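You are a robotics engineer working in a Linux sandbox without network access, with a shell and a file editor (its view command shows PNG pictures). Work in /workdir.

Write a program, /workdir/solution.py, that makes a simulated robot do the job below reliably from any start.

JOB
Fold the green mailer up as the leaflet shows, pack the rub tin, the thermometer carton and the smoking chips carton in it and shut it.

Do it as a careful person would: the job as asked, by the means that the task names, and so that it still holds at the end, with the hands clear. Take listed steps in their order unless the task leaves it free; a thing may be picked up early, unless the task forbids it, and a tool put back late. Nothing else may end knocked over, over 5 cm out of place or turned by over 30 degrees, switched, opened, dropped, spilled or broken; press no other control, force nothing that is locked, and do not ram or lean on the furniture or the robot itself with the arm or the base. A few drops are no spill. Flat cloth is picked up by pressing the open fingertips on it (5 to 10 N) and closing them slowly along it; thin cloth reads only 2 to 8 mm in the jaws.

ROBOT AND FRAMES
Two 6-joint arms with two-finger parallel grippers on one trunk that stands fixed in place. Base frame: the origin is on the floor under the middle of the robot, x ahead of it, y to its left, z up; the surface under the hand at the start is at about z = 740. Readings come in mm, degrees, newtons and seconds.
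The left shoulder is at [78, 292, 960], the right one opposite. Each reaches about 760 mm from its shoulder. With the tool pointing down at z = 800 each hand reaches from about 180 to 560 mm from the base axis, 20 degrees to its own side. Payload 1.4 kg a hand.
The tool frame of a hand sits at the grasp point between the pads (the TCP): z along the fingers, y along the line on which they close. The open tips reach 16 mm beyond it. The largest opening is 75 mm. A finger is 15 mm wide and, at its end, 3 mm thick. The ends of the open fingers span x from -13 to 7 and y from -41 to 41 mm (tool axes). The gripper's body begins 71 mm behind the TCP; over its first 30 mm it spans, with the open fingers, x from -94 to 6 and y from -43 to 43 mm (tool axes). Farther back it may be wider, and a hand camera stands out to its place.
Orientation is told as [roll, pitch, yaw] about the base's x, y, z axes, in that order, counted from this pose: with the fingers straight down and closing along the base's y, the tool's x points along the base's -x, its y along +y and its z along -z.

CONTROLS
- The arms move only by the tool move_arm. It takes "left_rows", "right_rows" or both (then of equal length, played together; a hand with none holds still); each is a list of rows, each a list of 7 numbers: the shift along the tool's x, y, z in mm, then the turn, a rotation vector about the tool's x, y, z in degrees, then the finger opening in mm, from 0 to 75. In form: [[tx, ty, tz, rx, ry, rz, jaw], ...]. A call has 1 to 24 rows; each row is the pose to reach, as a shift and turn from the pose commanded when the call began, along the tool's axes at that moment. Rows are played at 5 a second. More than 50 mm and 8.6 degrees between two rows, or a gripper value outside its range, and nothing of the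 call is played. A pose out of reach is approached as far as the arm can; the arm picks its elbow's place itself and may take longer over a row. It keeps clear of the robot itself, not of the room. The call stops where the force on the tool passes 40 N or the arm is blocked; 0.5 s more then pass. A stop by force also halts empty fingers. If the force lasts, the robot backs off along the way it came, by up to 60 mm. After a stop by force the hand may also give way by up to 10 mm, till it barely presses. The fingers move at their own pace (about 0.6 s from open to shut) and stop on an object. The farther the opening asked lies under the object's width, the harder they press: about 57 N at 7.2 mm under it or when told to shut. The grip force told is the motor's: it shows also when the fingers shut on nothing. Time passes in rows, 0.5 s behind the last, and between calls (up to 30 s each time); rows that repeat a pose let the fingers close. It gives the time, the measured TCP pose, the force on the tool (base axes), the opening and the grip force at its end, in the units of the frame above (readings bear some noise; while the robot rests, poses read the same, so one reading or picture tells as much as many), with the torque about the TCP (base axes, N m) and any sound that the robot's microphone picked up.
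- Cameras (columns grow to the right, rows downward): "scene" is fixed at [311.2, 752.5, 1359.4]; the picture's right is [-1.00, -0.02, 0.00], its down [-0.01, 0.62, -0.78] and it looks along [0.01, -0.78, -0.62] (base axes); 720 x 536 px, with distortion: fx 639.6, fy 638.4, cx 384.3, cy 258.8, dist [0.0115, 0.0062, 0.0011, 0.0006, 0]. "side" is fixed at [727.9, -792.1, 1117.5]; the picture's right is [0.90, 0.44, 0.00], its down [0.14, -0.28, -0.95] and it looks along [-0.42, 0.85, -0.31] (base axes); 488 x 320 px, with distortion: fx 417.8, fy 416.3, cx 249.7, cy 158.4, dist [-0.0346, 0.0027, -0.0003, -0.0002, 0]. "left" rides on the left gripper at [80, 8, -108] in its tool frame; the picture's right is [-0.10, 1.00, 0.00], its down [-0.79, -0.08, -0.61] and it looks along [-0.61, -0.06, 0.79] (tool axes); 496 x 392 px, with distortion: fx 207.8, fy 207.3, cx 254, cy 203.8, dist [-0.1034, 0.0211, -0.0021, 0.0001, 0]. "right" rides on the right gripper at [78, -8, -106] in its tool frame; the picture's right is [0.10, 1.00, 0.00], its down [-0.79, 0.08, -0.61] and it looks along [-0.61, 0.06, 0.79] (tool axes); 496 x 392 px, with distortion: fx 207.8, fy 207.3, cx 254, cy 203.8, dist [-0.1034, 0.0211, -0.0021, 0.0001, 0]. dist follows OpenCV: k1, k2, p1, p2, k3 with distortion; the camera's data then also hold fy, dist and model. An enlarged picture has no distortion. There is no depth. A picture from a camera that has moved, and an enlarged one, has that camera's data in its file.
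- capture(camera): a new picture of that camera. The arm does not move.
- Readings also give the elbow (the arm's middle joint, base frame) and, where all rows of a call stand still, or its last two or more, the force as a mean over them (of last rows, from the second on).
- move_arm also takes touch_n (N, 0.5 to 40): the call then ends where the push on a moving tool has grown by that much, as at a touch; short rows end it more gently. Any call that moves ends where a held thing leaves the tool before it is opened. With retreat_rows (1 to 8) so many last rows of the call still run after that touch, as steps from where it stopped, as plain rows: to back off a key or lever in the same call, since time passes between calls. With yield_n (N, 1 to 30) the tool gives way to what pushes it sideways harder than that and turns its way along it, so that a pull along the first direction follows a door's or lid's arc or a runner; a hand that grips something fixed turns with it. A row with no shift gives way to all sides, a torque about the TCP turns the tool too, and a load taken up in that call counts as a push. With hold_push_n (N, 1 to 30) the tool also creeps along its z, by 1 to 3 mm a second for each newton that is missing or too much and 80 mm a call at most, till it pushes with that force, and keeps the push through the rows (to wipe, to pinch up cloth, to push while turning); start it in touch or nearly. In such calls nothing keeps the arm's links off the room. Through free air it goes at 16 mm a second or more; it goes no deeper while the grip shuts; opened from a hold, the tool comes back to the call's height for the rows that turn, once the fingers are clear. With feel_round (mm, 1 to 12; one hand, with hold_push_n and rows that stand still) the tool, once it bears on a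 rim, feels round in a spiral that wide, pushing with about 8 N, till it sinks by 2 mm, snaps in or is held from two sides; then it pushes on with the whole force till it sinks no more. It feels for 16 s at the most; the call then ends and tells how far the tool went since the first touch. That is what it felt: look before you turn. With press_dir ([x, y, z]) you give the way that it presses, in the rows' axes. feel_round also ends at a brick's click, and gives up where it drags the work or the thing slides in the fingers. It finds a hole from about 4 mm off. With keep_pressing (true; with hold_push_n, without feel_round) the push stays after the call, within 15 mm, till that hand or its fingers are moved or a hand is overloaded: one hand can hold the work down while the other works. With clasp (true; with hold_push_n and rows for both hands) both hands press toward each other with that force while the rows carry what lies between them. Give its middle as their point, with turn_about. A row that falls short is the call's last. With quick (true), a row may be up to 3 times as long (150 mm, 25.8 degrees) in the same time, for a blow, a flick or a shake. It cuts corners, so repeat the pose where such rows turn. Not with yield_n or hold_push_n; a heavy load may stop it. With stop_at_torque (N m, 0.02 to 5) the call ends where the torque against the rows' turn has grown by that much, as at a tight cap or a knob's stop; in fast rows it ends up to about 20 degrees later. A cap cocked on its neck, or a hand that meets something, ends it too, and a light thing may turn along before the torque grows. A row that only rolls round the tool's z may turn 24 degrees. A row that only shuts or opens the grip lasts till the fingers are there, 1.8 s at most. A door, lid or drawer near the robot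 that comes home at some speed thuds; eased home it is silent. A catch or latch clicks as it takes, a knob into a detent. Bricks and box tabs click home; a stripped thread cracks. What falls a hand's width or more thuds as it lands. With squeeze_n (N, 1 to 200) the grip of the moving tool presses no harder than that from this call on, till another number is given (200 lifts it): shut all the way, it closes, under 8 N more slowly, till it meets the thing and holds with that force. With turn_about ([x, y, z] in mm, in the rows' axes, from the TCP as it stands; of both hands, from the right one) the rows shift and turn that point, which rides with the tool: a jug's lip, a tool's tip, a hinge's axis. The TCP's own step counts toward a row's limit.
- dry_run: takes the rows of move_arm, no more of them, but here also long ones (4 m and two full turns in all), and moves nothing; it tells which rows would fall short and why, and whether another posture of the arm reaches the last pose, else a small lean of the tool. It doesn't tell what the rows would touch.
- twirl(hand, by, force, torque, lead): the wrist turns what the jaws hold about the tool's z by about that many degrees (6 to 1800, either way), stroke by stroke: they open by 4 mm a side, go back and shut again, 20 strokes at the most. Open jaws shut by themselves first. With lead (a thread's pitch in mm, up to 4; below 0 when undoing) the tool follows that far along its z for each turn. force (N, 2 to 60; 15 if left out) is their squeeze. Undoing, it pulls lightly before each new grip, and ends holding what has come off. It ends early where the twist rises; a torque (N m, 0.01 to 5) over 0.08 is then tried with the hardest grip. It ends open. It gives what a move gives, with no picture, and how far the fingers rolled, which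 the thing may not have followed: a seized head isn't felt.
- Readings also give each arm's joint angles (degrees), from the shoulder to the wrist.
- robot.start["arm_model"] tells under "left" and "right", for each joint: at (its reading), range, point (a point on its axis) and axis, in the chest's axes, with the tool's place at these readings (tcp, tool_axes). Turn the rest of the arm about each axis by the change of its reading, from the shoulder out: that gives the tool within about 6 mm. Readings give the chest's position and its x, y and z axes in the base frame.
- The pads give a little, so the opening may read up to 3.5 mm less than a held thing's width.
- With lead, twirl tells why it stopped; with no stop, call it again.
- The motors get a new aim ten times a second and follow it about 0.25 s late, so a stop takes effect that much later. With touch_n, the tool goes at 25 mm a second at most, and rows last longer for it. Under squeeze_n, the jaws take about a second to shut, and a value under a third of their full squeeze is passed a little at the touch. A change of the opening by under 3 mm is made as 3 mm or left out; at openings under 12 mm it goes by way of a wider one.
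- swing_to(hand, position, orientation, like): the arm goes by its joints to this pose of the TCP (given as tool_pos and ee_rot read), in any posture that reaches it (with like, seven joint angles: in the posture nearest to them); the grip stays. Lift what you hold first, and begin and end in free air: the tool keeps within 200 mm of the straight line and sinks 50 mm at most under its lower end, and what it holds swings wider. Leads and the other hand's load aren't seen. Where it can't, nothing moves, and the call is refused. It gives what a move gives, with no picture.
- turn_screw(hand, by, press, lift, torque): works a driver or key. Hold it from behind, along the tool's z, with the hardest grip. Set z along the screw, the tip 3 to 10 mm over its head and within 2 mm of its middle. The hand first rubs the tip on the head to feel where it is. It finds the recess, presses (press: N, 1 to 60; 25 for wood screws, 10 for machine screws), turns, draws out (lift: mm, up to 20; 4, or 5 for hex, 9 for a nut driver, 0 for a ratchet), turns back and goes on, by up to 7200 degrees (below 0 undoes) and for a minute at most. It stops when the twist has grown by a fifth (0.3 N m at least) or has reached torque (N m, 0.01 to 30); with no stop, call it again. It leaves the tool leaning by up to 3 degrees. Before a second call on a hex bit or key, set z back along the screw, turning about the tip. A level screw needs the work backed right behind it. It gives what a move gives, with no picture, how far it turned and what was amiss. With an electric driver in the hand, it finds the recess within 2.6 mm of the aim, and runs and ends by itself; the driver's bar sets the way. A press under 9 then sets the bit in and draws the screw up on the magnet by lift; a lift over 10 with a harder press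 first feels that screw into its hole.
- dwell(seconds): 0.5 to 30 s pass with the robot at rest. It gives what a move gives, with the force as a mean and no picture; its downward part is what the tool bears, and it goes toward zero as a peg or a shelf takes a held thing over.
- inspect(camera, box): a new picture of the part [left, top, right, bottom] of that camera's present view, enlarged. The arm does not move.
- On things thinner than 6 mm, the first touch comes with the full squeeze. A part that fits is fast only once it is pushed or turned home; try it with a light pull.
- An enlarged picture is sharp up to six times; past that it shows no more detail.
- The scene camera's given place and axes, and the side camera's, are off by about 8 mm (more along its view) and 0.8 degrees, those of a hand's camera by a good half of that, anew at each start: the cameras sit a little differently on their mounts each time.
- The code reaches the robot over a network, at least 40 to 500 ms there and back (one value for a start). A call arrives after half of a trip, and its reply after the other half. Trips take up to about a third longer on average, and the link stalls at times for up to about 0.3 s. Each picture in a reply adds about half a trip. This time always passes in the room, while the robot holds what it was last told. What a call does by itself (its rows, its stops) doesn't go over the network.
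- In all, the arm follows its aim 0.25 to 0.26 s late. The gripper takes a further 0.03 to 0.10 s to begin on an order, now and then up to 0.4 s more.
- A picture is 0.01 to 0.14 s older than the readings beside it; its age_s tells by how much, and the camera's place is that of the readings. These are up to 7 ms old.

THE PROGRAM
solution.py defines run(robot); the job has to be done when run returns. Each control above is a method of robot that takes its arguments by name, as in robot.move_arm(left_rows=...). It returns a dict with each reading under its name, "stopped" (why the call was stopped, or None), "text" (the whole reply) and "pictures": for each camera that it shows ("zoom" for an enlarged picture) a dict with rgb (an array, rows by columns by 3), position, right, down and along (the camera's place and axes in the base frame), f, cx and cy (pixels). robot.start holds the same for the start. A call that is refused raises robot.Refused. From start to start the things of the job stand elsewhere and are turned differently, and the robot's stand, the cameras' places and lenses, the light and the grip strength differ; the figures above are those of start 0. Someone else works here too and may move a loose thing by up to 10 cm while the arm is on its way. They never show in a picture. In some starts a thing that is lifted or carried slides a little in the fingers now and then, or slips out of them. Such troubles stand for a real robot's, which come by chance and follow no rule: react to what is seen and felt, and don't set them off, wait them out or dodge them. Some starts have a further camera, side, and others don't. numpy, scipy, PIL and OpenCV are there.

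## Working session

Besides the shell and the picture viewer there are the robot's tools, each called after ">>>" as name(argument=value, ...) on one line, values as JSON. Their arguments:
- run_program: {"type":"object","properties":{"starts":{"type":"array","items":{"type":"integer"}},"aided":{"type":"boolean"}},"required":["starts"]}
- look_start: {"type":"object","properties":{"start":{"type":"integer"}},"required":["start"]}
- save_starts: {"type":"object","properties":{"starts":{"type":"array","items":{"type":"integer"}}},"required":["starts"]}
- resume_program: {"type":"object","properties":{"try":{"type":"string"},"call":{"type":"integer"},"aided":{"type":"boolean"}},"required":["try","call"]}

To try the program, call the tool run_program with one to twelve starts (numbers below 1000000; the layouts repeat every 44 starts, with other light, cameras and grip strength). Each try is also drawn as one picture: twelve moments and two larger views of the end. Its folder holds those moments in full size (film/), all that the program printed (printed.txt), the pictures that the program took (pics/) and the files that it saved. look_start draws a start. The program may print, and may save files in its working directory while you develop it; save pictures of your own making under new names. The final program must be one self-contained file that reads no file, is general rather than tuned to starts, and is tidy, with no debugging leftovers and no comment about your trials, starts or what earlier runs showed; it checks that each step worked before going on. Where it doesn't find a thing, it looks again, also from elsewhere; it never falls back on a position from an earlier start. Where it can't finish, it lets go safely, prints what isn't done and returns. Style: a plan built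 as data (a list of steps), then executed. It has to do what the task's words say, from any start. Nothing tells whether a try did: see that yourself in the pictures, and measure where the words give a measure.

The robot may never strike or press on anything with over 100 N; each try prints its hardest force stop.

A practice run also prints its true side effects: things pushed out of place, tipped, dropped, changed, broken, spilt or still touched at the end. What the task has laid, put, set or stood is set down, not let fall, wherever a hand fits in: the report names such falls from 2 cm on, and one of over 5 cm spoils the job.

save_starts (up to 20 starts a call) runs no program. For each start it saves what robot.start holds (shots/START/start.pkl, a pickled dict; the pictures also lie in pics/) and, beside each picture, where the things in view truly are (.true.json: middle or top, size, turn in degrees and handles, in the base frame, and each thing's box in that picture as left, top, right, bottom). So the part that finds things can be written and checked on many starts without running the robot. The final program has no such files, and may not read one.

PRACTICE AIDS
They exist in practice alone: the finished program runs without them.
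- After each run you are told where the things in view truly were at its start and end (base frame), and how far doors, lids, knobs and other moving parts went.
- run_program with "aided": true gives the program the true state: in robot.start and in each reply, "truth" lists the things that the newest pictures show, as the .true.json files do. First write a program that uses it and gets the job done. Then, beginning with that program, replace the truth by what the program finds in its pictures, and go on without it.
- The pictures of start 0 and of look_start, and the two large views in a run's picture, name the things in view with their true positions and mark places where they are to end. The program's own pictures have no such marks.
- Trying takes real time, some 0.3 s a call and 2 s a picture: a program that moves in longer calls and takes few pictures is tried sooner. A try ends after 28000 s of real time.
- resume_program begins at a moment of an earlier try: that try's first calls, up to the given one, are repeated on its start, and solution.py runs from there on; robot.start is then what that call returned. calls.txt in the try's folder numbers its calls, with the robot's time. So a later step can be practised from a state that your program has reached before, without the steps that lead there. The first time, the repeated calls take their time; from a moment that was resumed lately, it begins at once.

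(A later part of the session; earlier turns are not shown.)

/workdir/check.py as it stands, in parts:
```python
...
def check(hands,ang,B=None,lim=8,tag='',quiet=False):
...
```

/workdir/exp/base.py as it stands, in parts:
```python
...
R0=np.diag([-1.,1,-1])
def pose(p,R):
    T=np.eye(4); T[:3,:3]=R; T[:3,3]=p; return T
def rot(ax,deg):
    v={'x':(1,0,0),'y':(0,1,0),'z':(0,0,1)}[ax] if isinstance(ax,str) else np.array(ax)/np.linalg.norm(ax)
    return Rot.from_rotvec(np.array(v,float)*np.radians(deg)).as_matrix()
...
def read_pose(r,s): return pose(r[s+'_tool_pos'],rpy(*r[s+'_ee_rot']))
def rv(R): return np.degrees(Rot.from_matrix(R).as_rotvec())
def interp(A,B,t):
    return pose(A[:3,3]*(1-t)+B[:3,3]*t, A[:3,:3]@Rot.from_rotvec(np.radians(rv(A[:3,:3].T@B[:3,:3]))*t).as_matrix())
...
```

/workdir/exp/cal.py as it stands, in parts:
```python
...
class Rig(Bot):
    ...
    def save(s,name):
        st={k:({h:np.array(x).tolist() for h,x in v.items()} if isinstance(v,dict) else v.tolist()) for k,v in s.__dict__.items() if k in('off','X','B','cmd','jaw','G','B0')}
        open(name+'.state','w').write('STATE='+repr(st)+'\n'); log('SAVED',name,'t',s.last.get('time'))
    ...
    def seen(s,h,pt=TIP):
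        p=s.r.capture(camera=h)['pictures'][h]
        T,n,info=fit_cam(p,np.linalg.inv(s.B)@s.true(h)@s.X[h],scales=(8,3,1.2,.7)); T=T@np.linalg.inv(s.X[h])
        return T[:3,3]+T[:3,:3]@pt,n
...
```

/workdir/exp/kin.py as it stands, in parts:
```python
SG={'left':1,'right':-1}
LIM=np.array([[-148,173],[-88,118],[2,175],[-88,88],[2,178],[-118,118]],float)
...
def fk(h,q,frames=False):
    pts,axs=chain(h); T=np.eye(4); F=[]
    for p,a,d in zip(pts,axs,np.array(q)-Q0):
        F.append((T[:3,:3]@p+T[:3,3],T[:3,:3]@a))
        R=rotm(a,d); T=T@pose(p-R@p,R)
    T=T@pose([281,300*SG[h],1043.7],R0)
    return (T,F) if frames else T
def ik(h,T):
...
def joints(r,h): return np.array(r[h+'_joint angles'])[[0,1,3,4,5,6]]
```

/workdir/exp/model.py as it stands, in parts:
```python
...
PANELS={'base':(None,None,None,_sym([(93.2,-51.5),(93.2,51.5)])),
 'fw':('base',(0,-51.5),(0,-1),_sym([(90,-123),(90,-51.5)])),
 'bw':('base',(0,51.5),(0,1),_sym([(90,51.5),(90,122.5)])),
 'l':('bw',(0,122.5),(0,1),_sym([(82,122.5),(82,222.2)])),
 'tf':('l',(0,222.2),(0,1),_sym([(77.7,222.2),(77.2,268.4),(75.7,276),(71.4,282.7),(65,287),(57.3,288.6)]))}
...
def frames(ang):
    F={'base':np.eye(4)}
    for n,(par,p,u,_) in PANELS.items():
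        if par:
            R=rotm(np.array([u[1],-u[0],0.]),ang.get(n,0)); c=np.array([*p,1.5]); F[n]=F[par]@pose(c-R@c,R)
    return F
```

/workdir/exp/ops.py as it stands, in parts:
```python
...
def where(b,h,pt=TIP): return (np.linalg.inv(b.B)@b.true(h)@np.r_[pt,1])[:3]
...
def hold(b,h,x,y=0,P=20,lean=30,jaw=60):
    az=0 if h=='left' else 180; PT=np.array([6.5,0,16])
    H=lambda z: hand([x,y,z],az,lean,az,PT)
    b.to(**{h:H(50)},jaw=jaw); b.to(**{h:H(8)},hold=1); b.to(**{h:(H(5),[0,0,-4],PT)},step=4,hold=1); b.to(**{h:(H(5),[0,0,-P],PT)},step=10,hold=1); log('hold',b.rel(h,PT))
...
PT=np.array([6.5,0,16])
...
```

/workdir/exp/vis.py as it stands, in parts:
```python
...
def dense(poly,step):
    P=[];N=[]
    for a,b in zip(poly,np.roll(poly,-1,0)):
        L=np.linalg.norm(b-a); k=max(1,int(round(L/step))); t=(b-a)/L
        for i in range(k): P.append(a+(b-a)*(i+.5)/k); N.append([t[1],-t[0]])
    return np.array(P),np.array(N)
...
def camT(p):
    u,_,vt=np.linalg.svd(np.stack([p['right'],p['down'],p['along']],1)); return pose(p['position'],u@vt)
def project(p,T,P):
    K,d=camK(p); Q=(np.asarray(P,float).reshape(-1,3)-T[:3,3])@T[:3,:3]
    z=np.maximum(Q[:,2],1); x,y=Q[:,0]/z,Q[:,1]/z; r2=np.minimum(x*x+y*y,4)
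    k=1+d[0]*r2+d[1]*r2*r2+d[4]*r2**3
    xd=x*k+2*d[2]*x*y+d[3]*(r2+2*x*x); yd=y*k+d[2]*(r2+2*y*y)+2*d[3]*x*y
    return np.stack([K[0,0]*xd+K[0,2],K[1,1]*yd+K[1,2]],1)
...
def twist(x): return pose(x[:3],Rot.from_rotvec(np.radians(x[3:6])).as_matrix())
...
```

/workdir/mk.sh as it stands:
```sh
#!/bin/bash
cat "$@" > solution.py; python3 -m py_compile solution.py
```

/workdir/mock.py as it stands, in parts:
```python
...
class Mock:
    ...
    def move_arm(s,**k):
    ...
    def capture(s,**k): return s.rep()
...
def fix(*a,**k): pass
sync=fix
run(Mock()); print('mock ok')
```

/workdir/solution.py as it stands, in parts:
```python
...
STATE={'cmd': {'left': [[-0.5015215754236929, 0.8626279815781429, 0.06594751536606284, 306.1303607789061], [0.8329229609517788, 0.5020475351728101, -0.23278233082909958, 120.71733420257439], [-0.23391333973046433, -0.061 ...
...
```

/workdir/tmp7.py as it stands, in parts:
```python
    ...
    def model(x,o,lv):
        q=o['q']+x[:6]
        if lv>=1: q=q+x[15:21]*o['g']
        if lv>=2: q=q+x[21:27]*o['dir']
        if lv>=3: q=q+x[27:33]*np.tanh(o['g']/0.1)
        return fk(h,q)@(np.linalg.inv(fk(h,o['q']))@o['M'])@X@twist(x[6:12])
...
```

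View /workdir/v/a.png

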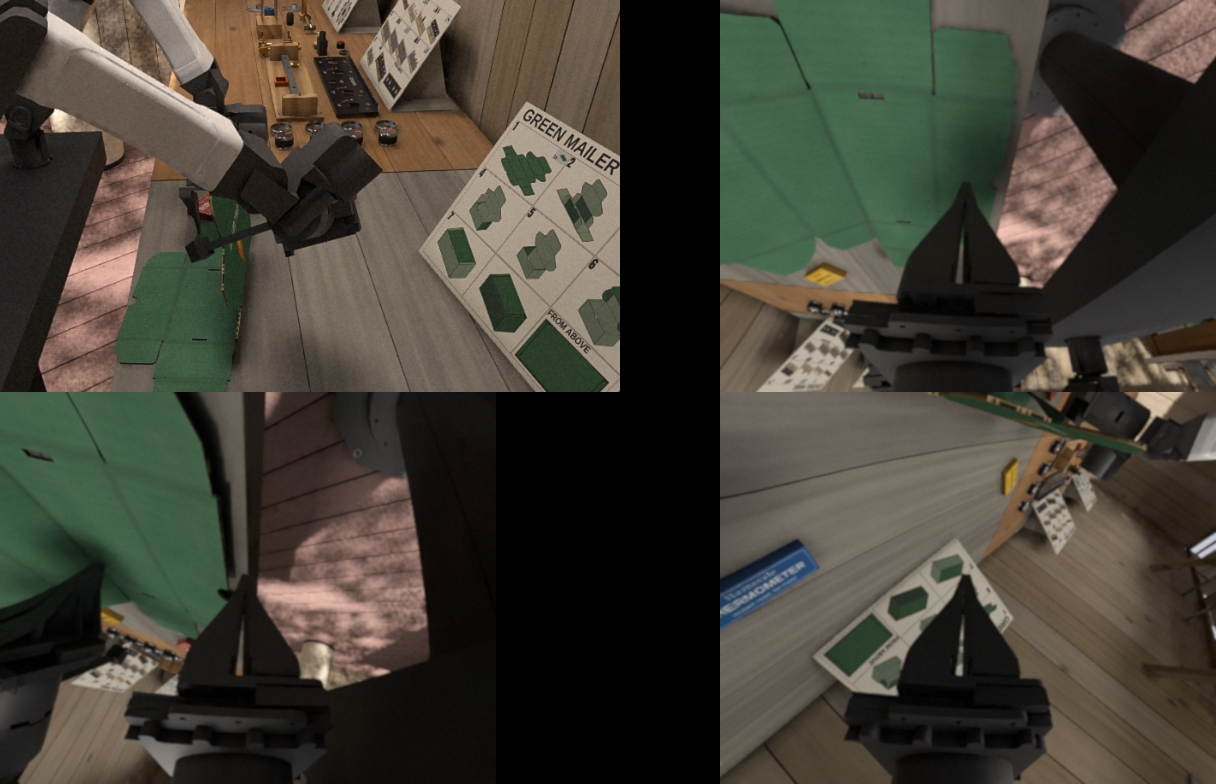

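```bash
cd /workdir && cat > exp/fit.py <<'E'
NAMES=list(PANELS); HINGES=NAMES[1:]
def lineage(n): return [] if n=='base' else [n]+lineage(PANELS[n][0])
MOVES=np.array([[j in lineage(n) for j in HINGES] for n in NAMES])
def _samples():
    P=[];N=[];K=[]
    for k,n in enumerate(NAMES):
        p,nn=dense(np.array(PANELS[n][3],float),3.0); P+=list(p);N+=list(nn);K+=[k]*len(p)
    return np.array(P),np.array(N),np.array(K)
EP,EN,EK=_samples()
def at(im,q): return ndi.map_coordinates(im,[q[...,1],q[...,0]],order=1,mode='nearest')
class View:
    def __init__(s,p,T,pivot=None,slack=(2.5,.8)):
        s.p=p; s.T=T; s.pivot=T[:3,3] if pivot is None else pivot; s.slack=slack
        f=cv2.GaussianBlur(p['rgb'].astype(np.float32),(0,0),0.7); s.lin=f[...,1]-0.75*f[...,0]-0.25*f[...,2]
        s.g=np.clip((s.lin/(f.mean(2)+20)-.1)/.2,0,1); s.lum=f.mean(2)
        s.gy,s.gx=np.gradient(cv2.GaussianBlur(s.g,(0,0),1.2))
def covered(C,P,Fs):
    """Whether the rays from C through the points P meet a panel."""
    hit=np.zeros(len(P),bool)
    for n,F in Fs.items():
        c=(C-F[:3,3])@F[:3,:3]; d=(P-C)@F[:3,:3]; A=np.array(PANELS[n][3],float); D=np.roll(A,-1,0)-A
        t=((3. if c[2]>1.5 else 0.)-c[2])/np.where(np.abs(d[:,2])<1e-6,1e-6,d[:,2]); Q=c[:2]+d[:,:2]*t[:,None]
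        hit|=(t>0)&(D[:,0]*(Q[:,None,1]-A[:,1])-D[:,1]*(Q[:,None,0]-A[:,0])>=0).all(1)
    return hit
def silhouette(v,T,Fs):
    """Points of the model's outline as the camera at T (box frame) sees it: place, panel, pixel, outward normal."""
    M=np.array([Fs[n] for n in NAMES])[EK]; R=M[:,:3,:3]; C=T[:3,3]
    h=((C-M[:,:3,3])*R[:,:,2]).sum(1)-1.5
    P=np.einsum('nij,nj->ni',R,np.c_[EP,np.where(h>0,3.,0.)])+M[:,:3,3]
    N=np.einsum('nij,nj->ni',R[:,:,:2],EN); Q=(P-C)@T[:3,:3]; u=project(v.p,T,P); H,W=v.g.shape; dist=np.linalg.norm(Q,axis=1)
    ok=(Q[:,2]>15)&(np.hypot(Q[:,0],Q[:,1])<1.7*Q[:,2])&(u[:,0]>3)&(u[:,1]>3)&(u[:,0]<W-4)&(u[:,1]<H-4)&(np.abs(h)>.1*dist)
    P,N,R,u,dist,k=P[ok],N[ok],R[ok],u[ok],dist[ok],EK[ok]
    tg=np.cross(R[:,:,2],N); m=np.cross(tg,P-C); m/=np.linalg.norm(m,axis=1)[:,None]; m*=np.sign((m*N).sum(1))[:,None]
    px=(dist/v.p['f'])[:,None]; ok=~covered(C,P+m*px*1.5,Fs)&~covered(C,P+m*px*4,Fs)
    P,k,u,tg,m=P[ok],k[ok],u[ok],tg[ok],m[ok]
    t=project(v.p,T,P+tg)-u; size=np.linalg.norm(t,axis=1); n=np.c_[t[:,1],-t[:,0]]/size[:,None]; n*=np.sign((n*(project(v.p,T,P+m)-u)).sum(1))[:,None]
    return P,k,u,n,np.clip(size,.2,1.5)
def match(v,u,n,reach):
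    """Distance along each normal to the nearest edge of the green card that runs the same way."""
    ts=np.arange(-reach,reach+.1,1.); q=u[:,None]+ts[None,:,None]*n[:,None]; H,W=v.g.shape
    gx,gy=at(v.gx,q),at(v.gy,q); d=-(gx*n[:,:1]+gy*n[:,1:]); g=at(v.g,q)
    cross=(g[:,:-1]>=.5)&(g[:,1:]<.5)&(d[:,1:]>.07)&(d[:,1:]>.85*np.hypot(gx,gy)[:,1:])&(q[:,1:].min(2)>2)&(q[:,1:,0]<W-3)&(q[:,1:,1]<H-3)
    i=np.where(cross,np.abs(ts[:-1]+.5),1e3).argmin(1); ok=cross.any(1); t=ts[i]+.5
    pr=at(v.lin,u[:,None]+(t[:,None]+np.arange(-3,3.01,.5))[...,None]*n[:,None]); hi=pr[:,:2].mean(1); lo=pr[:,-2:].mean(1)
    return t-3.25+.5*np.clip((pr-lo[:,None])/np.maximum(hi-lo,1)[:,None],0,1).sum(1),ok&(hi-lo>3)
def fit_model(views,B,ang,free={},slack=(8,3),scales=(12,6,3,1.5,.8)):
    """Fits the mailer's place, the hinges in free (name: spread) and the small errors of the cameras' places."""
    js=[HINGES.index(n) for n in free]; na=3+len(js); x=np.zeros(na+6*len(views))
    sig=np.r_[slack[0],slack[0],slack[1],list(free.values()),[t for v in views for t in np.repeat(v.slack,3)]]
    def unpack():
        A=dict(ang); A.update({n:ang.get(n,0)+x[3+i] for i,n in enumerate(free)}); Ds=[]
        for i,v in enumerate(views):
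            D=twist(x[na+6*i:na+6*i+6]); D[:3,3]+=v.pivot-D[:3,:3]@v.pivot; Ds.append(D)
        return B@twist([x[0],x[1],0,0,0,x[2]]),A,Ds
    for sc in scales:
        for it in range(3):
            Bn,A,Ds=unpack(); Fs=frames(A); iB=np.linalg.inv(Bn); Hs=np.diag(1/sig**2); g=-x/sig**2; good=np.zeros(len(NAMES)); seen=np.zeros(len(NAMES))
            for i,(v,D) in enumerate(zip(views,Ds)):
                T=iB@D@v.T; P,k,u,n,w=silhouette(v,T,Fs)
                if len(P)<5: continue
                r,ok=match(v,u,n,int(2.5*sc+2)); hit=ok&(np.abs(r)<1.3)
                good+=np.bincount(k,hit,len(NAMES)); seen+=np.bincount(k,None,len(NAMES))
                P,k,u,n,w,r=P[ok],k[ok],u[ok],n[ok],w[ok],r[ok]
                G=np.stack([((project(v.p,T,P+e*.1)-u)*n).sum(1)/.1 for e in np.eye(3)],1); J=np.zeros((len(P),len(x))); rad=np.pi/180
                J[:,:2]=G[:,:2]; J[:,2]=np.cross(P,G)[:,2]*rad
                for c,j in enumerate(js):
                    par,p,d,_=PANELS[HINGES[j]]; F=Fs[par]
                    J[:,3+c]=MOVES[k,j]*(np.cross(P-(F@[*p,1.5,1])[:3],G)@(F[:3,:3]@[d[1],-d[0],0]))*rad
                Gw=G@Bn[:3,:3].T; J[:,na+6*i:na+6*i+3]=-Gw; J[:,na+6*i+3:na+6*i+6]=-np.cross(P@Bn[:3,:3].T+Bn[:3,3]-v.pivot,Gw)*rad
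                w=w/(1+(r/sc)**2)**2/(2*max(sc/2,.8))**2; Hs+=J.T@(J*w[:,None]); g+=J.T@(w*r)
            x+=np.linalg.solve(Hs,g)
    Bn,A,Ds=unpack(); sd=np.sqrt(np.diag(np.linalg.inv(Hs)))
    return dict(B=Bn,ang=A,D=Ds,good=dict(zip(NAMES,good)),seen=dict(zip(NAMES,seen)),n=int(good.sum()),of=int(seen.sum()),sd=dict(zip(free,sd[3:na])),sdB=sd[:3],cost=float((x**2/sig**2).sum()))
E
cat > tmp2.py <<'E'
import json,glob,time
from PIL import Image
from check import *
exec(open('exp/fit.py').read())
exec(open('runs/024_start16/h.state').read())
def load(f):
    p=json.load(open(f[:-4]+'.json')); p['rgb']=np.array(Image.open(f).convert('RGB')); return p
p0=load('runs/008_start16/pics/000_right.png') if 0 else None
import pickle
st=pickle.load(open('shots/16/start.pkl','rb'))
X0={h:np.linalg.inv(read_pose(st,h))@camT(st['pictures'][h]) for h in SG}
def view(f):
    p=load(f); h=f.split('_')[-1][:-4]
    if h not in SG: return View(p,camT(p),np.array([385,0,740.]),(8,1))
    A=fk(h,ik(h,camT(p)@np.linalg.inv(X0[h]))+STATE['off'][h]); return View(p,A@np.array(STATE['X'][h]),A[:3,3])
def overlay(v,r,i=0):
    im=v.p['rgb'].copy(); P,k,u,n,w=silhouette(v,np.linalg.inv(r['B'])@r['D'][i]@v.T,frames(r['ang'])); d,ok=match(v,u,n,3)
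    for a,o in zip(u,ok&(np.abs(d)<1.3)): cv2.circle(im,(int(round(a[0])),int(round(a[1]))),1,(255,255,0) if o else (255,0,0),-1)
    return im
B=np.array(STATE['B']); print(B[:3,3],np.degrees(np.arctan2(B[1,0],B[0,0]))); ims=[]
for f,ang,tr in (('024_start16/pics/057_right',{'bw':40},'381,9,-92 bw32'),('024_start16/pics/062_right',{'bw':40},'381,9,-92 bw32'),('024_start16/pics/083_right',{'bw':40,'fw':12},'380,9,-92 fw8'),('024_start16/pics/092_right',{'bw':40,'fw':12},'380,9,-92 fw8'),('024_start16/pics/115_right',{'bw':40,'fw':12},'398,5,-84 fw15'),('023_start16/pics/092_scene',{'bw':88,'l':10},'372,11,-97 bw81 l22')):
    v=view('runs/'+f+'.png'); t=time.time(); r=fit_model([v],B,ang,{n:15 for n in ang},scales=(20,12,6,3,1.5,.8))
    print(f[-9:],tr,'|',r['B'][:2,3],round(np.degrees(np.arctan2(r['B'][1,0],r['B'][0,0])),1),{n:(round(a,1),round(r['sd'][n],1)) for n,a in r['ang'].items()},r['n'],r['of'],(r['D'][0]@np.r_[v.pivot,1])[:3]-v.pivot,rv(r['D'][0][:3,:3]),round(time.time()-t,2))
    ims.append(cv2.resize(overlay(v,r),(440,348),interpolation=cv2.INTER_AREA))
Image.fromarray(np.vstack([np.hstack(ims[:3]),np.hstack(ims[3:])])).save('v/a.png')
E
python3 - <<'E'
exec(open('/workdir/check.py').read())
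for n,(a,b,c,P) in PANELS.items():
    A=np.array(P); D=np.roll(A,-1,0)-A; cr=D[:,0]*np.roll(D,-1,0)[:,1]-D[:,1]*np.roll(D,-1,0)[:,0]
    if (cr<-1e-6).any(): print(n,'not ccw convex',cr.round())
E
python3 tmp2.py 2>&1 | sed 's/np.float64//g'
```

```text
[390.7   4.8 743.8] -92.58665669027009
057_right 381,9,-92 bw32 | [393.4   7.3] -92.6 {'bw': ((33.6), (0.6))} 157 169 [-0.3 -0.2  0.6] [0.4 0.2 0.2] 0.1
062_right 381,9,-92 bw32 | [387.7   6.7] -92.3 {'bw': ((32.1), (0.7))} 229 346 [ 0.3 -0.2  2.4] [-0.3 -0.  -0.1] 0.16
083_right 380,9,-92 fw8 | [383.3   6.4] -92.2 {'bw': ((31.9), (1.3)), 'fw': ((8.6), (1.8))} 173 287 [ 0.7 -0.2 -0.9] [-0.2 -0.1 -0.1] 0.14
092_right 380,9,-92 fw8 | [387.2   7.9] -92.6 {'bw': ((31.4), (1.3)), 'fw': ((6.1), (3.4))} 144 288 [ 0.3 -0.3 -0.2] [-0.4 -0.3 -0.1] 0.14
115_right 398,5,-84 fw15 | [405.   2.] -84.8 {'bw': ((30.9), (0.7)), 'fw': ((15.2), (2.3))} 285 354 [-1.4  0.1  2.9] [-0.3 -0.3 -0.4] 0.16
092_scene 372,11,-97 bw81 l22 | [385.    8.6] -97.4 {'bw': ((81.1), (0.8)), 'l': ((20.6), (0.8))} 395 587 [ 5.4 -4.2  8.9] [0.4 0.  0.5] 0.19
```

View /workdir/v/a.png

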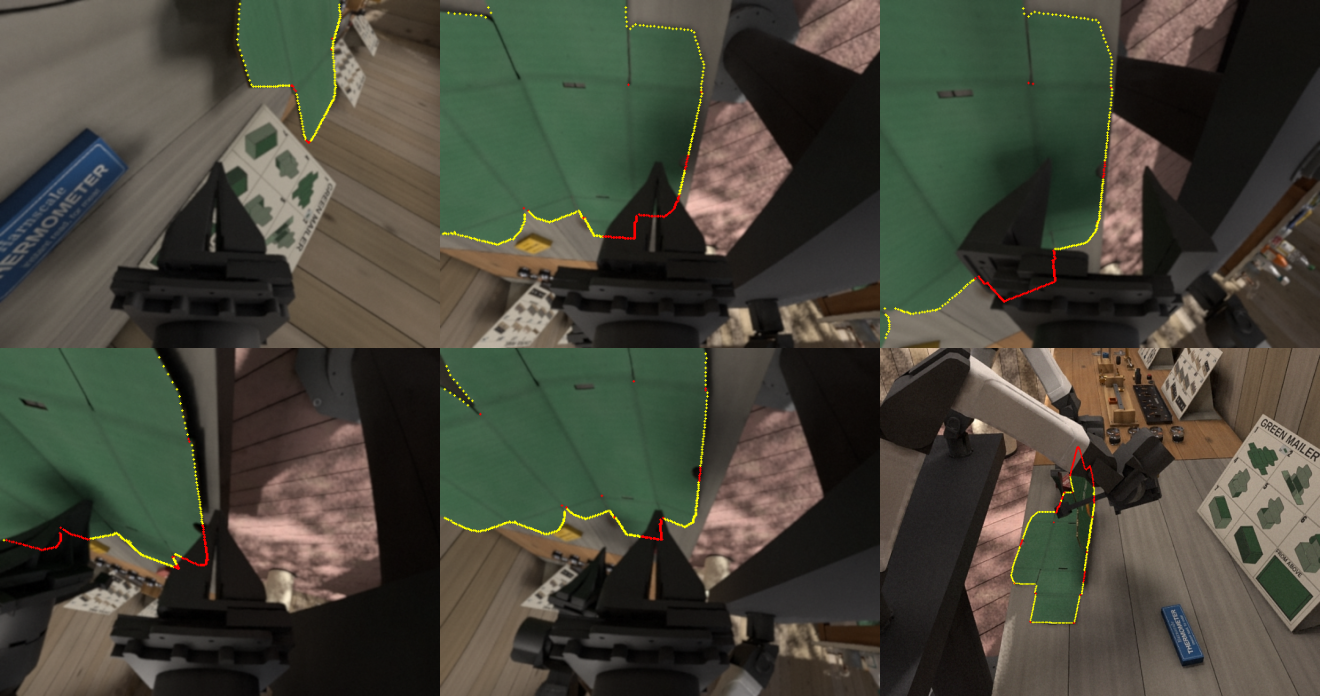

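```bash
cd /workdir
cat > exp/rig.py <<'E'
LOG=open('log.txt','a')
def log(*a): print(*a,file=LOG,flush=True)
TIP=np.array([0.5,0,16.]); PT=np.array([6.5,0,16.])
def cs(a): return np.cos(np.radians(a)),np.sin(np.radians(a))
def hand(p,az,tilt,xaz,pt=TIP):
    R=rot([-np.sin(np.radians(az)),np.cos(np.radians(az)),0],-tilt)@rot('z',xaz)@R0
    return pose(np.array(p,float)-R@np.array(pt,float),R)
def lean(p,ax,ay,xaz,pt=PT,last='x'):
    """fingers lean by ax toward +X and by ay toward +Y; the turn about the axis `last` is made last."""
    a,b=rot('x',ay),rot('y',-ax); R=(a@b if last=='x' else b@a)@rot('z',xaz)@R0
    return pose(np.array(p,float)-R@np.array(pt,float),R)
def shifted(T,d): return pose(T[:3,3]+d,T[:3,:3])
class Way:
    def __init__(s,T,F=None,pt=TIP,jaw=None): s.T,s.F,s.pt,s.jaw=T,F,pt,jaw
def things(r):
    th=r.get('truth',[]); th=th['things'] if isinstance(th,dict) else th
    return {t['name']:t for t in th}
def short(n): return ''.join(w[0] for w in n.split()[2:])
class Rig:
    def __init__(s,robot,state):
        s.r=robot; s.last=robot.start; s.dp={h:np.zeros(3) for h in SG}; s.A={}; s.TA={}; s.k=0
        s.__dict__.update({k:(dict((h,np.array(x) if np.ndim(x) else x) for h,x in v.items()) if isinstance(v,dict) else np.array(v)) for k,v in state.items()})
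        s.B[2,3]=740; s.bias={h:np.zeros(3) for h in SG}
    def save(s,name):
        st={k:({h:np.array(x).tolist() for h,x in v.items()} if isinstance(v,dict) else v.tolist()) for k,v in s.__dict__.items() if k in('off','X','B','cmd','jaw','dp','A','TA')}
        open(name+'.state','w').write('STATE='+repr(st)+'\n'); log('SAVED',name,'t',s.last.get('time'))
    def true(s,h): return shifted(fk(h,joints(s.last,h)+s.off[h]),s.dp[h])
    def now(s,h): return np.linalg.inv(s.B)@s.true(h)
    def here(s,h,pt=TIP): return (s.now(h)@np.r_[pt,1])[:3]
    def aim(s,h,w):
        T=shifted(s.B@shifted(w.T,s.bias[h]),-s.dp[h]); q=ik(h,T)
        if q is None: raise RuntimeError(f'{h} out of reach {T[:3,3]}')
        if w.F is not None:
            P=T[:3,3]+T[:3,:3]@w.pt; F=s.B[:3,:3]@np.array(w.F,float)
            q=q+np.degrees(np.array([np.cross(a,P-p)@F/1000 for p,a in fk(h,q,True)[1]])/[75,75,75,12,10,9])
        q=q-s.off[h]
        if (q<LIM[:,0]+1).any() or (q>LIM[:,1]-1).any(): raise RuntimeError(f'{h} limit {T[:3,3]} {q}')
        return fk(h,q)
    def to(s,left=None,right=None,step=35,turn=7.5,jaw=None,hold=0,**kw):
        paths={}; s.goal=getattr(s,'goal',{})
        for h,ws in (('left',left),('right',right)):
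            if ws is None: continue
            A=s.cmd[h]; j=s.jaw[h] if jaw is None else jaw; out=[]
            for w in (ws if isinstance(ws,list) else [ws]):
                w=w if isinstance(w,Way) else Way(w); T=s.aim(h,w); j1=j if w.jaw is None else w.jaw; s.goal[h]=w.T
                k=max(1,int(np.ceil(max(np.linalg.norm(A[:3,3]-T[:3,3])/step,np.linalg.norm(rv(A[:3,:3].T@T[:3,:3]))/turn))))
                out+=[(interp(A,T,(i+1)/k),j+(j1-j)*(i+1)/k) for i in range(k)]; A,j=T,j1
            paths[h]=out
        n=max(map(len,paths.values()))+hold
        for p in paths.values(): p+=[p[-1]]*(n-len(p))
        for i in range(0,n,24):
            a={}
            for h,p in paths.items():
                inv=np.linalg.inv(s.cmd[h]); a[h+'_rows']=[[*map(float,(inv@T)[:3,3]),*map(float,rv((inv@T)[:3,:3])),float(j)] for T,j in p[i:i+24]]
            s.last=s.r.move_arm(**a,**kw); cut=s.last['stopped'] or [l for l in s.last['text'].split('\n') if 'out of reach' in l]
            for l in s.last['text'].split('\n'):
                if any(t in l for t in('click','thud','sound','heard')): log('   >>',l[:150])
            for h,p in paths.items(): s.cmd[h],s.jaw[h]=p[i:i+24][-1]
            if cut:
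                log('STOP',cut)
                for h in paths: s.cmd[h]=read_pose(s.last,h)
                break
        return s.last
    def exact(s,h,T,pt=TIP,tol=1.,axes=(1,1,1),jaw=None):
        s.bias[h]=np.zeros(3)
        for k in range(4):
            s.to(**{h:T},hold=2,jaw=jaw); e=(s.here(h,pt)-(T@np.r_[pt,1])[:3])*axes
            if np.linalg.norm(e)<tol: break
            if k<3: s.bias[h]=s.bias[h]-e*(1 if k==0 else .7)
        log('  exact',k,e,s.bias[h]); s.bias[h]=np.zeros(3)
    def rel(s,h,pt=TIP):
        p=s.here(h,pt); F=np.array(s.last.get(h+'_mean force',s.last[h+'_wrist_force']))@s.B[:3,:3]; G=getattr(s,'goal',{}).get(h,s.now(h))
        return f"{h[0]} {p} e {p-(G@np.r_[pt,1])[:3]} F {F} w {s.last[h+'_width']}"
    def truth(s,r):
        o=''
        for n,t in things(r).items():
            if n=='green mailer': o=f"M{[int(v) for v in t['centre']]} y{t['yaw']:.0f} t{t['tilt']}"+o
            elif 'now' in t:
                s.TA[short(n)]=t['now']
                if abs(t['now'])>1.5: o+=f" {short(n)}={t['now']:.0f}"
        return o
    def ang(s,cam='scene'): return s.truth(s.r.capture(camera=cam))
    def look(s,*cams,pt=TIP,slack=(6,2),**free):
        vs=[]; tr=[]
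        for c in cams:
            r=s.r.capture(camera=c); p=r['pictures'][c]; s.last=r if 'left_joint angles' in r else s.last; tr.append(s.truth(r))
            vs.append(View(p,s.true(c)@s.X[c],(s.true(c)@np.r_[pt,1])[:3]) if c in SG else View(p,camT(p),s.B[:3,3],(10,1)))
        f=fit_model(vs,s.B,s.A,free,slack,(20,12,6,3,1.5,.8))
        log('  look',cams,f['n'],f['of'],'dB',f['B'][:2,3]-s.B[:2,3],round(rv(s.B[:3,:3].T@f['B'][:3,:3])[2],1),' '.join(f"{n}={f['ang'][n]:.0f}~{f['sd'][n]:.0f}" for n in free),*[(D@np.r_[v.pivot,1])[:3]-v.pivot for D,v in zip(f['D'],vs)],'|',max(tr,key=len))
        if f['n']>80:
            s.B,s.A=f['B'],f['ang']
            for c,D,v in zip(cams,f['D'],vs):
                if c in SG: s.dp[c]=s.dp[c]+(D@np.r_[v.pivot,1])[:3]-v.pivot
        return f
def press(b,h,H,P=24,jaw=0,top=60,z=5,pt=PT):
    b.to(**{h:H(top)},jaw=jaw); b.to(**{h:H(z+4)},hold=1); b.to(**{h:Way(H(z),[0,0,-4],pt)},step=4); b.to(**{h:Way(H(z),[0,0,-P],pt)},step=10,hold=1); log('  press',b.rel(h,pt))
def lift(b,h,up=50,d=(0,0)):
    T=b.now(h); b.to(**{h:shifted(T,[0,0,8])},step=12); b.to(**{h:shifted(T,[*d,up])})
def pinch(b,h,E,az,xaz,upto,gap=1.5,P=24,S=7,**free):
    u=np.r_[cs(az),0]; sg=np.sign(np.r_[cs(xaz+90),0]@u)
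    OU=np.array([.5,37.5*sg,16]); IN=np.array([.5,-39*sg,16]); p=np.r_[E,0]+gap*u
    O=lambda z: hand([p[0],p[1],z],az,-4,xaz,OU)
    b.to(**{h:O(45)},jaw=75); b.to(**{h:O(14)},hold=3); b.look(h,pt=OU,**free)
    b.exact(h,O(8),OU,axes=(1,1,0))
    q=p-76.3*u
    I=lambda t,f: Way(hand([q[0],q[1],5.5],az,t,xaz,IN),[0,0,-f],IN)
    b.to(**{h:[I(-4,0),I(-4,4)]},hold=1,step=4); log('  down',b.rel(h,IN),b.here(h,OU))
    b.to(**{h:I(-3,P)},hold=1,step=10)
    b.to(**{h:I(-3,P)},hold=1,jaw=45,squeeze_n=S)
    b.to(**{h:[I(t,P) for t in np.arange(3,upto+1,3)]},hold=1,turn=4); log('  pinch',b.rel(h,IN),b.ang(h))
    b.to(**{h:I(upto,6)},jaw=75,hold=1)
def W(a,r=195,x=55):
    c,s=cs(a); az=np.interp(a,[13,90,170],[155,165,178]); tilt=np.interp(a,[13,90,130,170],[60,60,45,30]); xaz=np.interp(a,[13,70,130,170],[75,90,150,178])
    T=hand([0,0,0],az,tilt,xaz); k=T[:3,2]@[0,-s,c]; d=6+max(0,-k)/abs(T[0,2])*22
    return hand([x,51.5+r*c+d*s,max(7,1.5+r*s-d*c)],az,tilt,xaz)
def FW(a,ft=3.4,fr=None,out=0,x=20):
    c,s=cs(a); er=np.array([0,-c,s]); n=np.array([0,s,c]); k=np.clip((a-65)/15,0,1)
    C=np.array([3,-3.8,8+8*k]); fr=np.interp(a,[15,60],[2.5,0]) if fr is None else fr
    return Way(lean(np.array([x,-51.5,1.5])+(71.5-8*k+out)*er-1.5*n,-28,np.interp(a,[10,90],[22,15]),180,C),ft*n-fr*er,C)
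E
cat > mkx.sh <<'E'
#!/bin/bash
# usage: mkx.sh statefile expfile
cd /workdir; ./mk.sh exp/base.py exp/kin.py exp/vis.py exp/model.py exp/fit.py exp/rig.py "$@" && python3 mock.py | tail -${N:-8}
E
sed -i 's/^sync=fix/Rig.look=lambda *a,**k: None/' mock.py
cat > exp/e13.py <<'E'
def run(robot):
    b=Rig(robot,STATE); b.A={'bw':32,'fw':8}
    b.look('right',fw=3,bw=3); a0=b.A['fw']
    w=FW(a0,out=7); b.exact('right',w.T,w.pt); log(b.rel('right',PT))
    b.to(right=FW(a0,0),step=5,hold=1); log(b.rel('right',PT),b.ang('right'))
    for a in (20,40,60,90,125):
        b.to(right=[FW(t) for t in np.linspace(a0,a,5)[1:]],step=10,hold=1); a0=a; log(a,b.rel('right',PT),b.ang('right'))
    lift(b,'left',70,(-130,0)); log(b.rel('right',PT),b.ang('right'))
    for a in (150,168):
        b.to(right=[FW(t) for t in np.linspace(a0,a,4)[1:]],step=12,hold=1); a0=a; log(a,b.rel('right',PT),b.ang('right'))
    b.to(right=[FW(t,np.interp(t,[80,168],[0,2])) for t in np.linspace(168,80,8)],step=15); b.to(right=lean([60,-75,110],-28,15,180),hold=3); b.A['fw']=85; b.look('right',fw=15,bw=4)
    b.save('j')
E
./mkx.sh runs/024_start16/i.state exp/e13.py; grep -n " 107.[0-9] s" runs/024_start16/calls.txt
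```

```text
mock ok
72:72 107.6 s move_arm
73:73 107.7 s capture
```

>>> resume_program(try="024_start16", call=73, aided=true)

```text
start 16: the program ran to its end; ended at 135 s after 27 calls; force stops 0; side effects: none; picture: runs/025_start16/film.png
truly, at the start (base frame, mm): green mailer middle [384.0, 6.0, 741.0], turned -92.0 degrees; rub tin middle [377.0, 312.0, 748.0], turned 58.0 degrees; green mailer inside top [388.0, 6.0, 743.0], turned -92.0 degrees; thermometer carton middle [599.0, -280.0, 748.0], turned 98.0 degrees; smoking chips carton middle [612.0, 310.0, 748.0], turned -140.0 degrees; green mailer left wall top middle [391.0, 174.0, 741.0], turned to -0.0 degrees (shut 90.0, open 0.0); green mailer left outer wall middle [389.0, 135.0, 741.0], turned to -0.0 degrees (shut 90.0, open 0.0); green mailer left inner wall middle [393.0, 212.0, 741.0], turned to -0.0 degrees (shut 90.0, open 0.0); green mailer left front ear middle [303.0, 123.0, 741.0], turned to -0.0 degrees (shut 90.0, open 0.0); green mailer right front ear middle [294.0, -103.0, 741.0], turned to -0.0 degrees (shut 90.0, open 0.0); green mailer left back ear middle [474.0, 116.0, 741.0], turned to 0.0 degrees (shut 90.0, open 0.0); green mailer front wall middle [297.0, 10.0, 741.0], turned to 0.0 degrees (shut 90.0, open 0.0); green mailer right outer wall middle [379.0, -122.0, 741.0], turned to -0.0 degrees (shut 90.0, open 0.0); green mailer right wall top middle [377.0, -161.0, 741.0], turned to -0.0 degrees (shut 90.0, open 0.0); green mailer back wall middle [471.0, 3.0, 741.0], turned to -0.0 degrees (shut 90.0, open 0.0); green mailer right inner wall middle [376.0, -199.0, 741.0], turned to -0.0 degrees (shut 90.0, open 0.0)
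truly, at the end (base frame, mm): green mailer middle [419.0, 15.0, 769.0], turned -86.0 degrees; rub tin middle [377.0, 312.0, 748.0], turned 58.0 degrees; green mailer inside top [423.0, 15.0, 768.0], turned -86.0 degrees; thermometer carton middle [601.0, -279.0, 748.0], turned 98.0 degrees; smoking chips carton middle [612.0, 310.0, 748.0], turned -140.0 degrees; green mailer left wall top middle [408.0, 183.0, 769.0], turned to 0.0 degrees (shut 90.0, open 0.0); green mailer left front ear middle [380.0, 125.0, 827.0], turned to -4.6 degrees (shut 90.0, open 0.0); green mailer left outer wall middle [411.0, 144.0, 769.0], turned to -0.0 degrees (shut 90.0, open 0.0); green mailer left inner wall middle [406.0, 220.0, 769.0], turned to -0.0 degrees (shut 90.0, open 0.0); green mailer front wall middle [390.0, 13.0, 828.0], turned to 83.1 degrees (shut 90.0, open 0.0); green mailer right front ear middle [395.0, -99.0, 827.0], turned to -4.6 degrees (shut 90.0, open 0.0); green mailer left back ear middle [490.0, 133.0, 742.0], turned to -0.0 degrees (shut 90.0, open 0.0); green mailer right outer wall middle [427.0, -114.0, 769.0], turned to 0.0 degrees (shut 90.0, open 0.0); green mailer left lid wing middle [576.0, 133.0, 742.0], turned to -0.0 degrees (shut 90.0, open 0.0); green mailer right wall top middle [430.0, -152.0, 769.0], turned to 0.1 degrees (shut 90.0, open 0.0); green mailer back wall middle [499.0, 20.0, 742.0], turned to 31.0 degrees (shut 90.0, open 0.0)
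truly, parts that move: green mailer left wall top turns from 90 (shut) to 0 (open) degrees: -0 at the start, -0 to -0 on the way, 0 at the end; green mailer left outer wall turns from 90 (shut) to 0 (open) degrees: -0 at the start, -0 to -0 on the way, -0 at the end; green mailer left inner wall turns from 90 (shut) to 0 (open) degrees: -0 at the start, -0 to -0 on the way, -0 at the end; green mailer left front ear turns from 90 (shut) to 0 (open) degrees: -0 at the start, -13.6 to -0 on the way, -4.6 at the end; green mailer right front ear turns from 90 (shut) to 0 (open) degrees: -0 at the start, -13.6 to -0 on the way, -4.6 at the end; green mailer left back ear turns from 90 (shut) to 0 (open) degrees: 0 at the start, 0 to 0 on the way, -0 at the end; green mailer front wall turns from 90 (shut) to 0 (open) degrees: 0 at the start, 0 to 144.1 on the way, 83.1 at the end; green mailer right outer wall turns from 90 (shut) to 0 (open) degrees: -0 at the start, -0 to -0 on the way, 0 at the end
```

```bash
cd /workdir && cat > lg.sh <<'E'
#!/bin/bash
cd /workdir; d=$(ls -d runs/* | tail -1); echo $d
python3 - $d ${1:-200} <<'P'
import sys,re
d=sys.argv[1]; calls=[l.split() for l in open(d+'/calls.txt')]
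for l in open(d+'/log.txt'):
    l=re.sub(r'\[ +','[',re.sub(r'(?<=\S)  +',' ',l.rstrip()))
    if l.startswith('SAVED'):
        t=float(l.split()[-1]); c=[c[0] for c in calls if abs(float(c[1])-t)<.051]; l+=' call '+(c[-1] if c else '?')
    print(l[:int(sys.argv[2])])
P
E
./lg.sh
```

```text
runs/025_start16
  look ('right',) 139 287 dB [2.4 1.3] -0.4 fw=8~2 bw=30~1 [-0.4 -0.2 -2. ] | M[380, 9, 741] y-92 t0 bw=32 fw=8
  exact 3 [5.2 -0.6 2.3] [-14.1 0.6 -6.1]
r [25.4 -131. 3.5] e [6.1 -1.3 2.3] F [9.8 -5.8 17.4] w 0.1
r [26.7 -128.5 3.5] e [7.4 -5.7 3.2] F [1.8 -7.6 9.8] w 0.6 M[380, 9, 741] y-92 t0 fw=8 bw=32
20 r [23.9 -121. 12.9] e [4.5 -1.4 -2.2] F [1.4 -4.3 -1.4] w 0.0 M[380, 9, 741] y-92 t0 fw=13 bw=32
40 r [24.5 -115.4 28.8] e [5.2 -7.5 -8.1] F [0.6 -5.9 -1.4] w 0.0 M[380, 9, 742] y-92 t0 fw=26 bw=32
60 r [25.1 -107.1 41.7] e [5.7 -17.6 -11.6] F [0.5 -7.1 -1. ] w 0.0 M[380, 9, 741] y-92 t0 fw=39 bw=32
90 r [24.3 -52.1 65.2] e [1.2 4.2 2.7] F [1.3 -4.6 2.2] w 0.0 M[380, 9, 741] y-92 t0 fw=92 bw=32
125 r [24.5 -10.7 48.5] e [1.4 8.8 -3.3] F [1.2 -3.1 3. ] w 0.0 M[380, 9, 741] y-92 t0 fw=134 bw=32
r [24.6 -8.1 49.1] e [1.5 11.4 -2.7] F [1.4 -3. 2.9] w 0.1 M[385, 9, 741] y-92 t0 fw=133 bw=31
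150 r [17.1 16.6 41.4] e [-6. 17.1 9.4] F [2. -3.4 7.5] w 0.1 M[407, 15, 741] y-87 t0 fw=139 lfe=-5 rfe=-5 bw=30
168 r [17.1 19. 36. ] e [-6. 11.9 22.4] F [5.5 -5.3 16.7] w 0.1 M[407, 15, 741] y-87 t0 fw=144 lfe=-14 rfe=-14 bw=30
  look ('right',) 5 273 dB [1.5 -3.7] -0.7 fw=85~15 bw=30~4 [-0.3 0.6 -0. ] | M[419, 15, 769] y-86 t31 lfe=-5 fw=83 rfe=-5 bw=31
SAVED j t 135.1 call 100
```

```bash
cd /workdir
python3 - <<'E'
s=open('/workdir/exp/rig.py').read()
s=s.replace("C=np.array([3,-3.8,8+8*k])","C=np.array([3,-3.8,11+6*k])")
s+='''def hold(b,h,x=222,P=22):
    sg=SG[h]; press(b,h,lambda z: lean([-sg*x,0,z],33*sg,0,90-90*sg),P=P,jaw=60)
'''
open('/workdir/exp/rig.py','w').write(s)
E
cat > exp/e14.py <<'E'
def run(robot):
    b=Rig(robot,STATE); b.A={'bw':32,'fw':8}
    b.look('right',fw=3,bw=3); a0=b.A['fw']
    w=FW(a0,out=7); b.exact('right',w.T,w.pt); log(b.rel('right',PT))
    b.to(right=FW(a0,0),step=5,hold=1); log(b.rel('right',PT),b.ang('right'))
    for a in (20,40,60,90,120):
        b.to(right=[FW(t,np.interp(t,[50,100],[5,3])) for t in np.linspace(a0,a,5)[1:]],step=10,hold=1); a0=a; log(a,b.rel('right',PT),b.ang('right'))
    T=b.now('right'); b.to(right=Way(T,[0,0,-5],PT),hold=1); log(b.rel('right',PT),b.ang('right'))
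    lift(b,'left',70,(-130,0)); log(b.rel('right',PT),b.ang('right'))
    hold(b,'left')
    for f in (5,8,12,16):
        T=b.now('right'); b.to(right=Way(shifted(T,[0,2,-2]),[0,f/4,-f],PT),hold=1,step=10); log(f,b.rel('right',PT),b.ang('right'))
    b.to(right=b.now('right'),step=10); b.to(right=[FW(t,0) for t in np.linspace(125,70,5)],step=15); b.to(right=lean([80,-85,120],-28,15,180),hold=3); b.A['fw']=85; b.look('right',fw=15,bw=4)
    b.save('j')
    b.to(right=[lean([190,50,150],-35,10,130),W(27,x=170)],step=45); b.to(right=W(27,x=110),hold=2); b.look('right',bw=5); b.to(right=W(b.A['bw']-5)); a0=27
    for a in (60,120,140,152):
        b.to(right=[W(t) for t in np.linspace(a0,a,6)[1:]],step=25,hold=1); a0=a; log(a,b.rel('right'),b.ang('right'),b.ang('left'))
    b.to(right=[W(t) for t in np.linspace(a0,70,10)],step=25); b.to(right=W(70,x=170)); b.to(right=lean([170,-10,150],-15,0,170),hold=3); b.A['bw']=80; b.look('right','scene',fw=8,bw=8,l=8,rfe=5,rbe=5)
    b.save('k')
E
./mkx.sh runs/024_start16/i.state exp/e14.py
```

```text
mock ok
```

>>> resume_program(try="024_start16", call=73, aided=true)

```text
start 16: the program ran to its end; ended at 172 s after 59 calls; force stops 0; side effects: gift mailer left inner is still touched; picture: runs/026_start16/film.png
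truly, at the start (base frame, mm): green mailer middle [384.0, 6.0, 741.0], turned -92.0 degrees; rub tin middle [377.0, 312.0, 748.0], turned 58.0 degrees; green mailer inside top [388.0, 6.0, 743.0], turned -92.0 degrees; thermometer carton middle [599.0, -280.0, 748.0], turned 98.0 degrees; smoking chips carton middle [612.0, 310.0, 748.0], turned -140.0 degrees; green mailer left wall top middle [391.0, 174.0, 741.0], turned to -0.0 degrees (shut 90.0, open 0.0); green mailer left outer wall middle [389.0, 135.0, 741.0], turned to -0.0 degrees (shut 90.0, open 0.0); green mailer left inner wall middle [393.0, 212.0, 741.0], turned to -0.0 degrees (shut 90.0, open 0.0); green mailer left front ear middle [303.0, 123.0, 741.0], turned to -0.0 degrees (shut 90.0, open 0.0); green mailer right front ear middle [294.0, -103.0, 741.0], turned to -0.0 degrees (shut 90.0, open 0.0); green mailer left back ear middle [474.0, 116.0, 741.0], turned to 0.0 degrees (shut 90.0, open 0.0); green mailer front wall middle [297.0, 10.0, 741.0], turned to 0.0 degrees (shut 90.0, open 0.0); green mailer right outer wall middle [379.0, -122.0, 741.0], turned to -0.0 degrees (shut 90.0, open 0.0); green mailer right wall top middle [377.0, -161.0, 741.0], turned to -0.0 degrees (shut 90.0, open 0.0); green mailer back wall middle [471.0, 3.0, 741.0], turned to -0.0 degrees (shut 90.0, open 0.0); green mailer right inner wall middle [376.0, -199.0, 741.0], turned to -0.0 degrees (shut 90.0, open 0.0)
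truly, at the end (base frame, mm): green mailer middle [381.0, 9.0, 742.0], turned -92.0 degrees; rub tin middle [377.0, 312.0, 748.0], turned 58.0 degrees; green mailer inside top [385.0, 9.0, 743.0], turned -92.0 degrees; thermometer carton middle [601.0, -279.0, 748.0], turned 98.0 degrees; smoking chips carton middle [612.0, 310.0, 748.0], turned -140.0 degrees; green mailer left inner wall middle [388.0, 214.0, 741.0], turned to 0.1 degrees (shut 90.0, open 0.0); green mailer left wall top middle [387.0, 176.0, 741.0], turned to -0.1 degrees (shut 90.0, open 0.0); green mailer right lid wing middle [466.0, -102.0, 856.0], turned to -0.0 degrees (shut 90.0, open 0.0); green mailer left outer wall middle [386.0, 138.0, 742.0], turned to -0.0 degrees (shut 90.0, open 0.0); green mailer left front ear middle [329.0, 123.0, 775.0], turned to -1.3 degrees (shut 90.0, open 0.0); green mailer left back ear middle [448.0, 119.0, 774.0], turned to -1.2 degrees (shut 90.0, open 0.0); green mailer right back ear middle [440.0, -106.0, 774.0], turned to -1.2 degrees (shut 90.0, open 0.0); green mailer right front ear middle [321.0, -102.0, 775.0], turned to -1.4 degrees (shut 90.0, open 0.0); green mailer right wall top middle [376.0, -159.0, 742.0], turned to 0.4 degrees (shut 90.0, open 0.0); green mailer right outer wall middle [377.0, -120.0, 742.0], turned to -0.0 degrees (shut 90.0, open 0.0); green mailer right inner wall middle [375.0, -197.0, 742.0], turned to 0.2 degrees (shut 90.0, open 0.0)
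truly, parts that move: green mailer left wall top turns from 90 (shut) to 0 (open) degrees: -0 at the start, -0.2 to -0 on the way, -0.1 at the end; green mailer left outer wall turns from 90 (shut) to 0 (open) degrees: -0 at the start, -0 to 2.3 on the way, -0 at the end; green mailer left inner wall turns from 90 (shut) to 0 (open) degrees: -0 at the start, -0 to 0.2 on the way, 0.1 at the end; green mailer left front ear turns from 90 (shut) to 0 (open) degrees: -0 at the start, -11.4 to -0 on the way, -1.3 at the end; green mailer right front ear turns from 90 (shut) to 0 (open) degrees: -0 at the start, -11.4 to -0 on the way, -1.4 at the end; green mailer left back ear turns from 90 (shut) to 0 (open) degrees: 0 at the start, -3.6 to 0 on the way, -1.2 at the end; green mailer front wall turns from 90 (shut) to 0 (open) degrees: 0 at the start, 0 to 142.6 on the way, 82.6 at the end; green mailer right outer wall turns from 90 (shut) to 0 (open) degrees: -0 at the start, -0 to -0 on the way, -0 at the end
```

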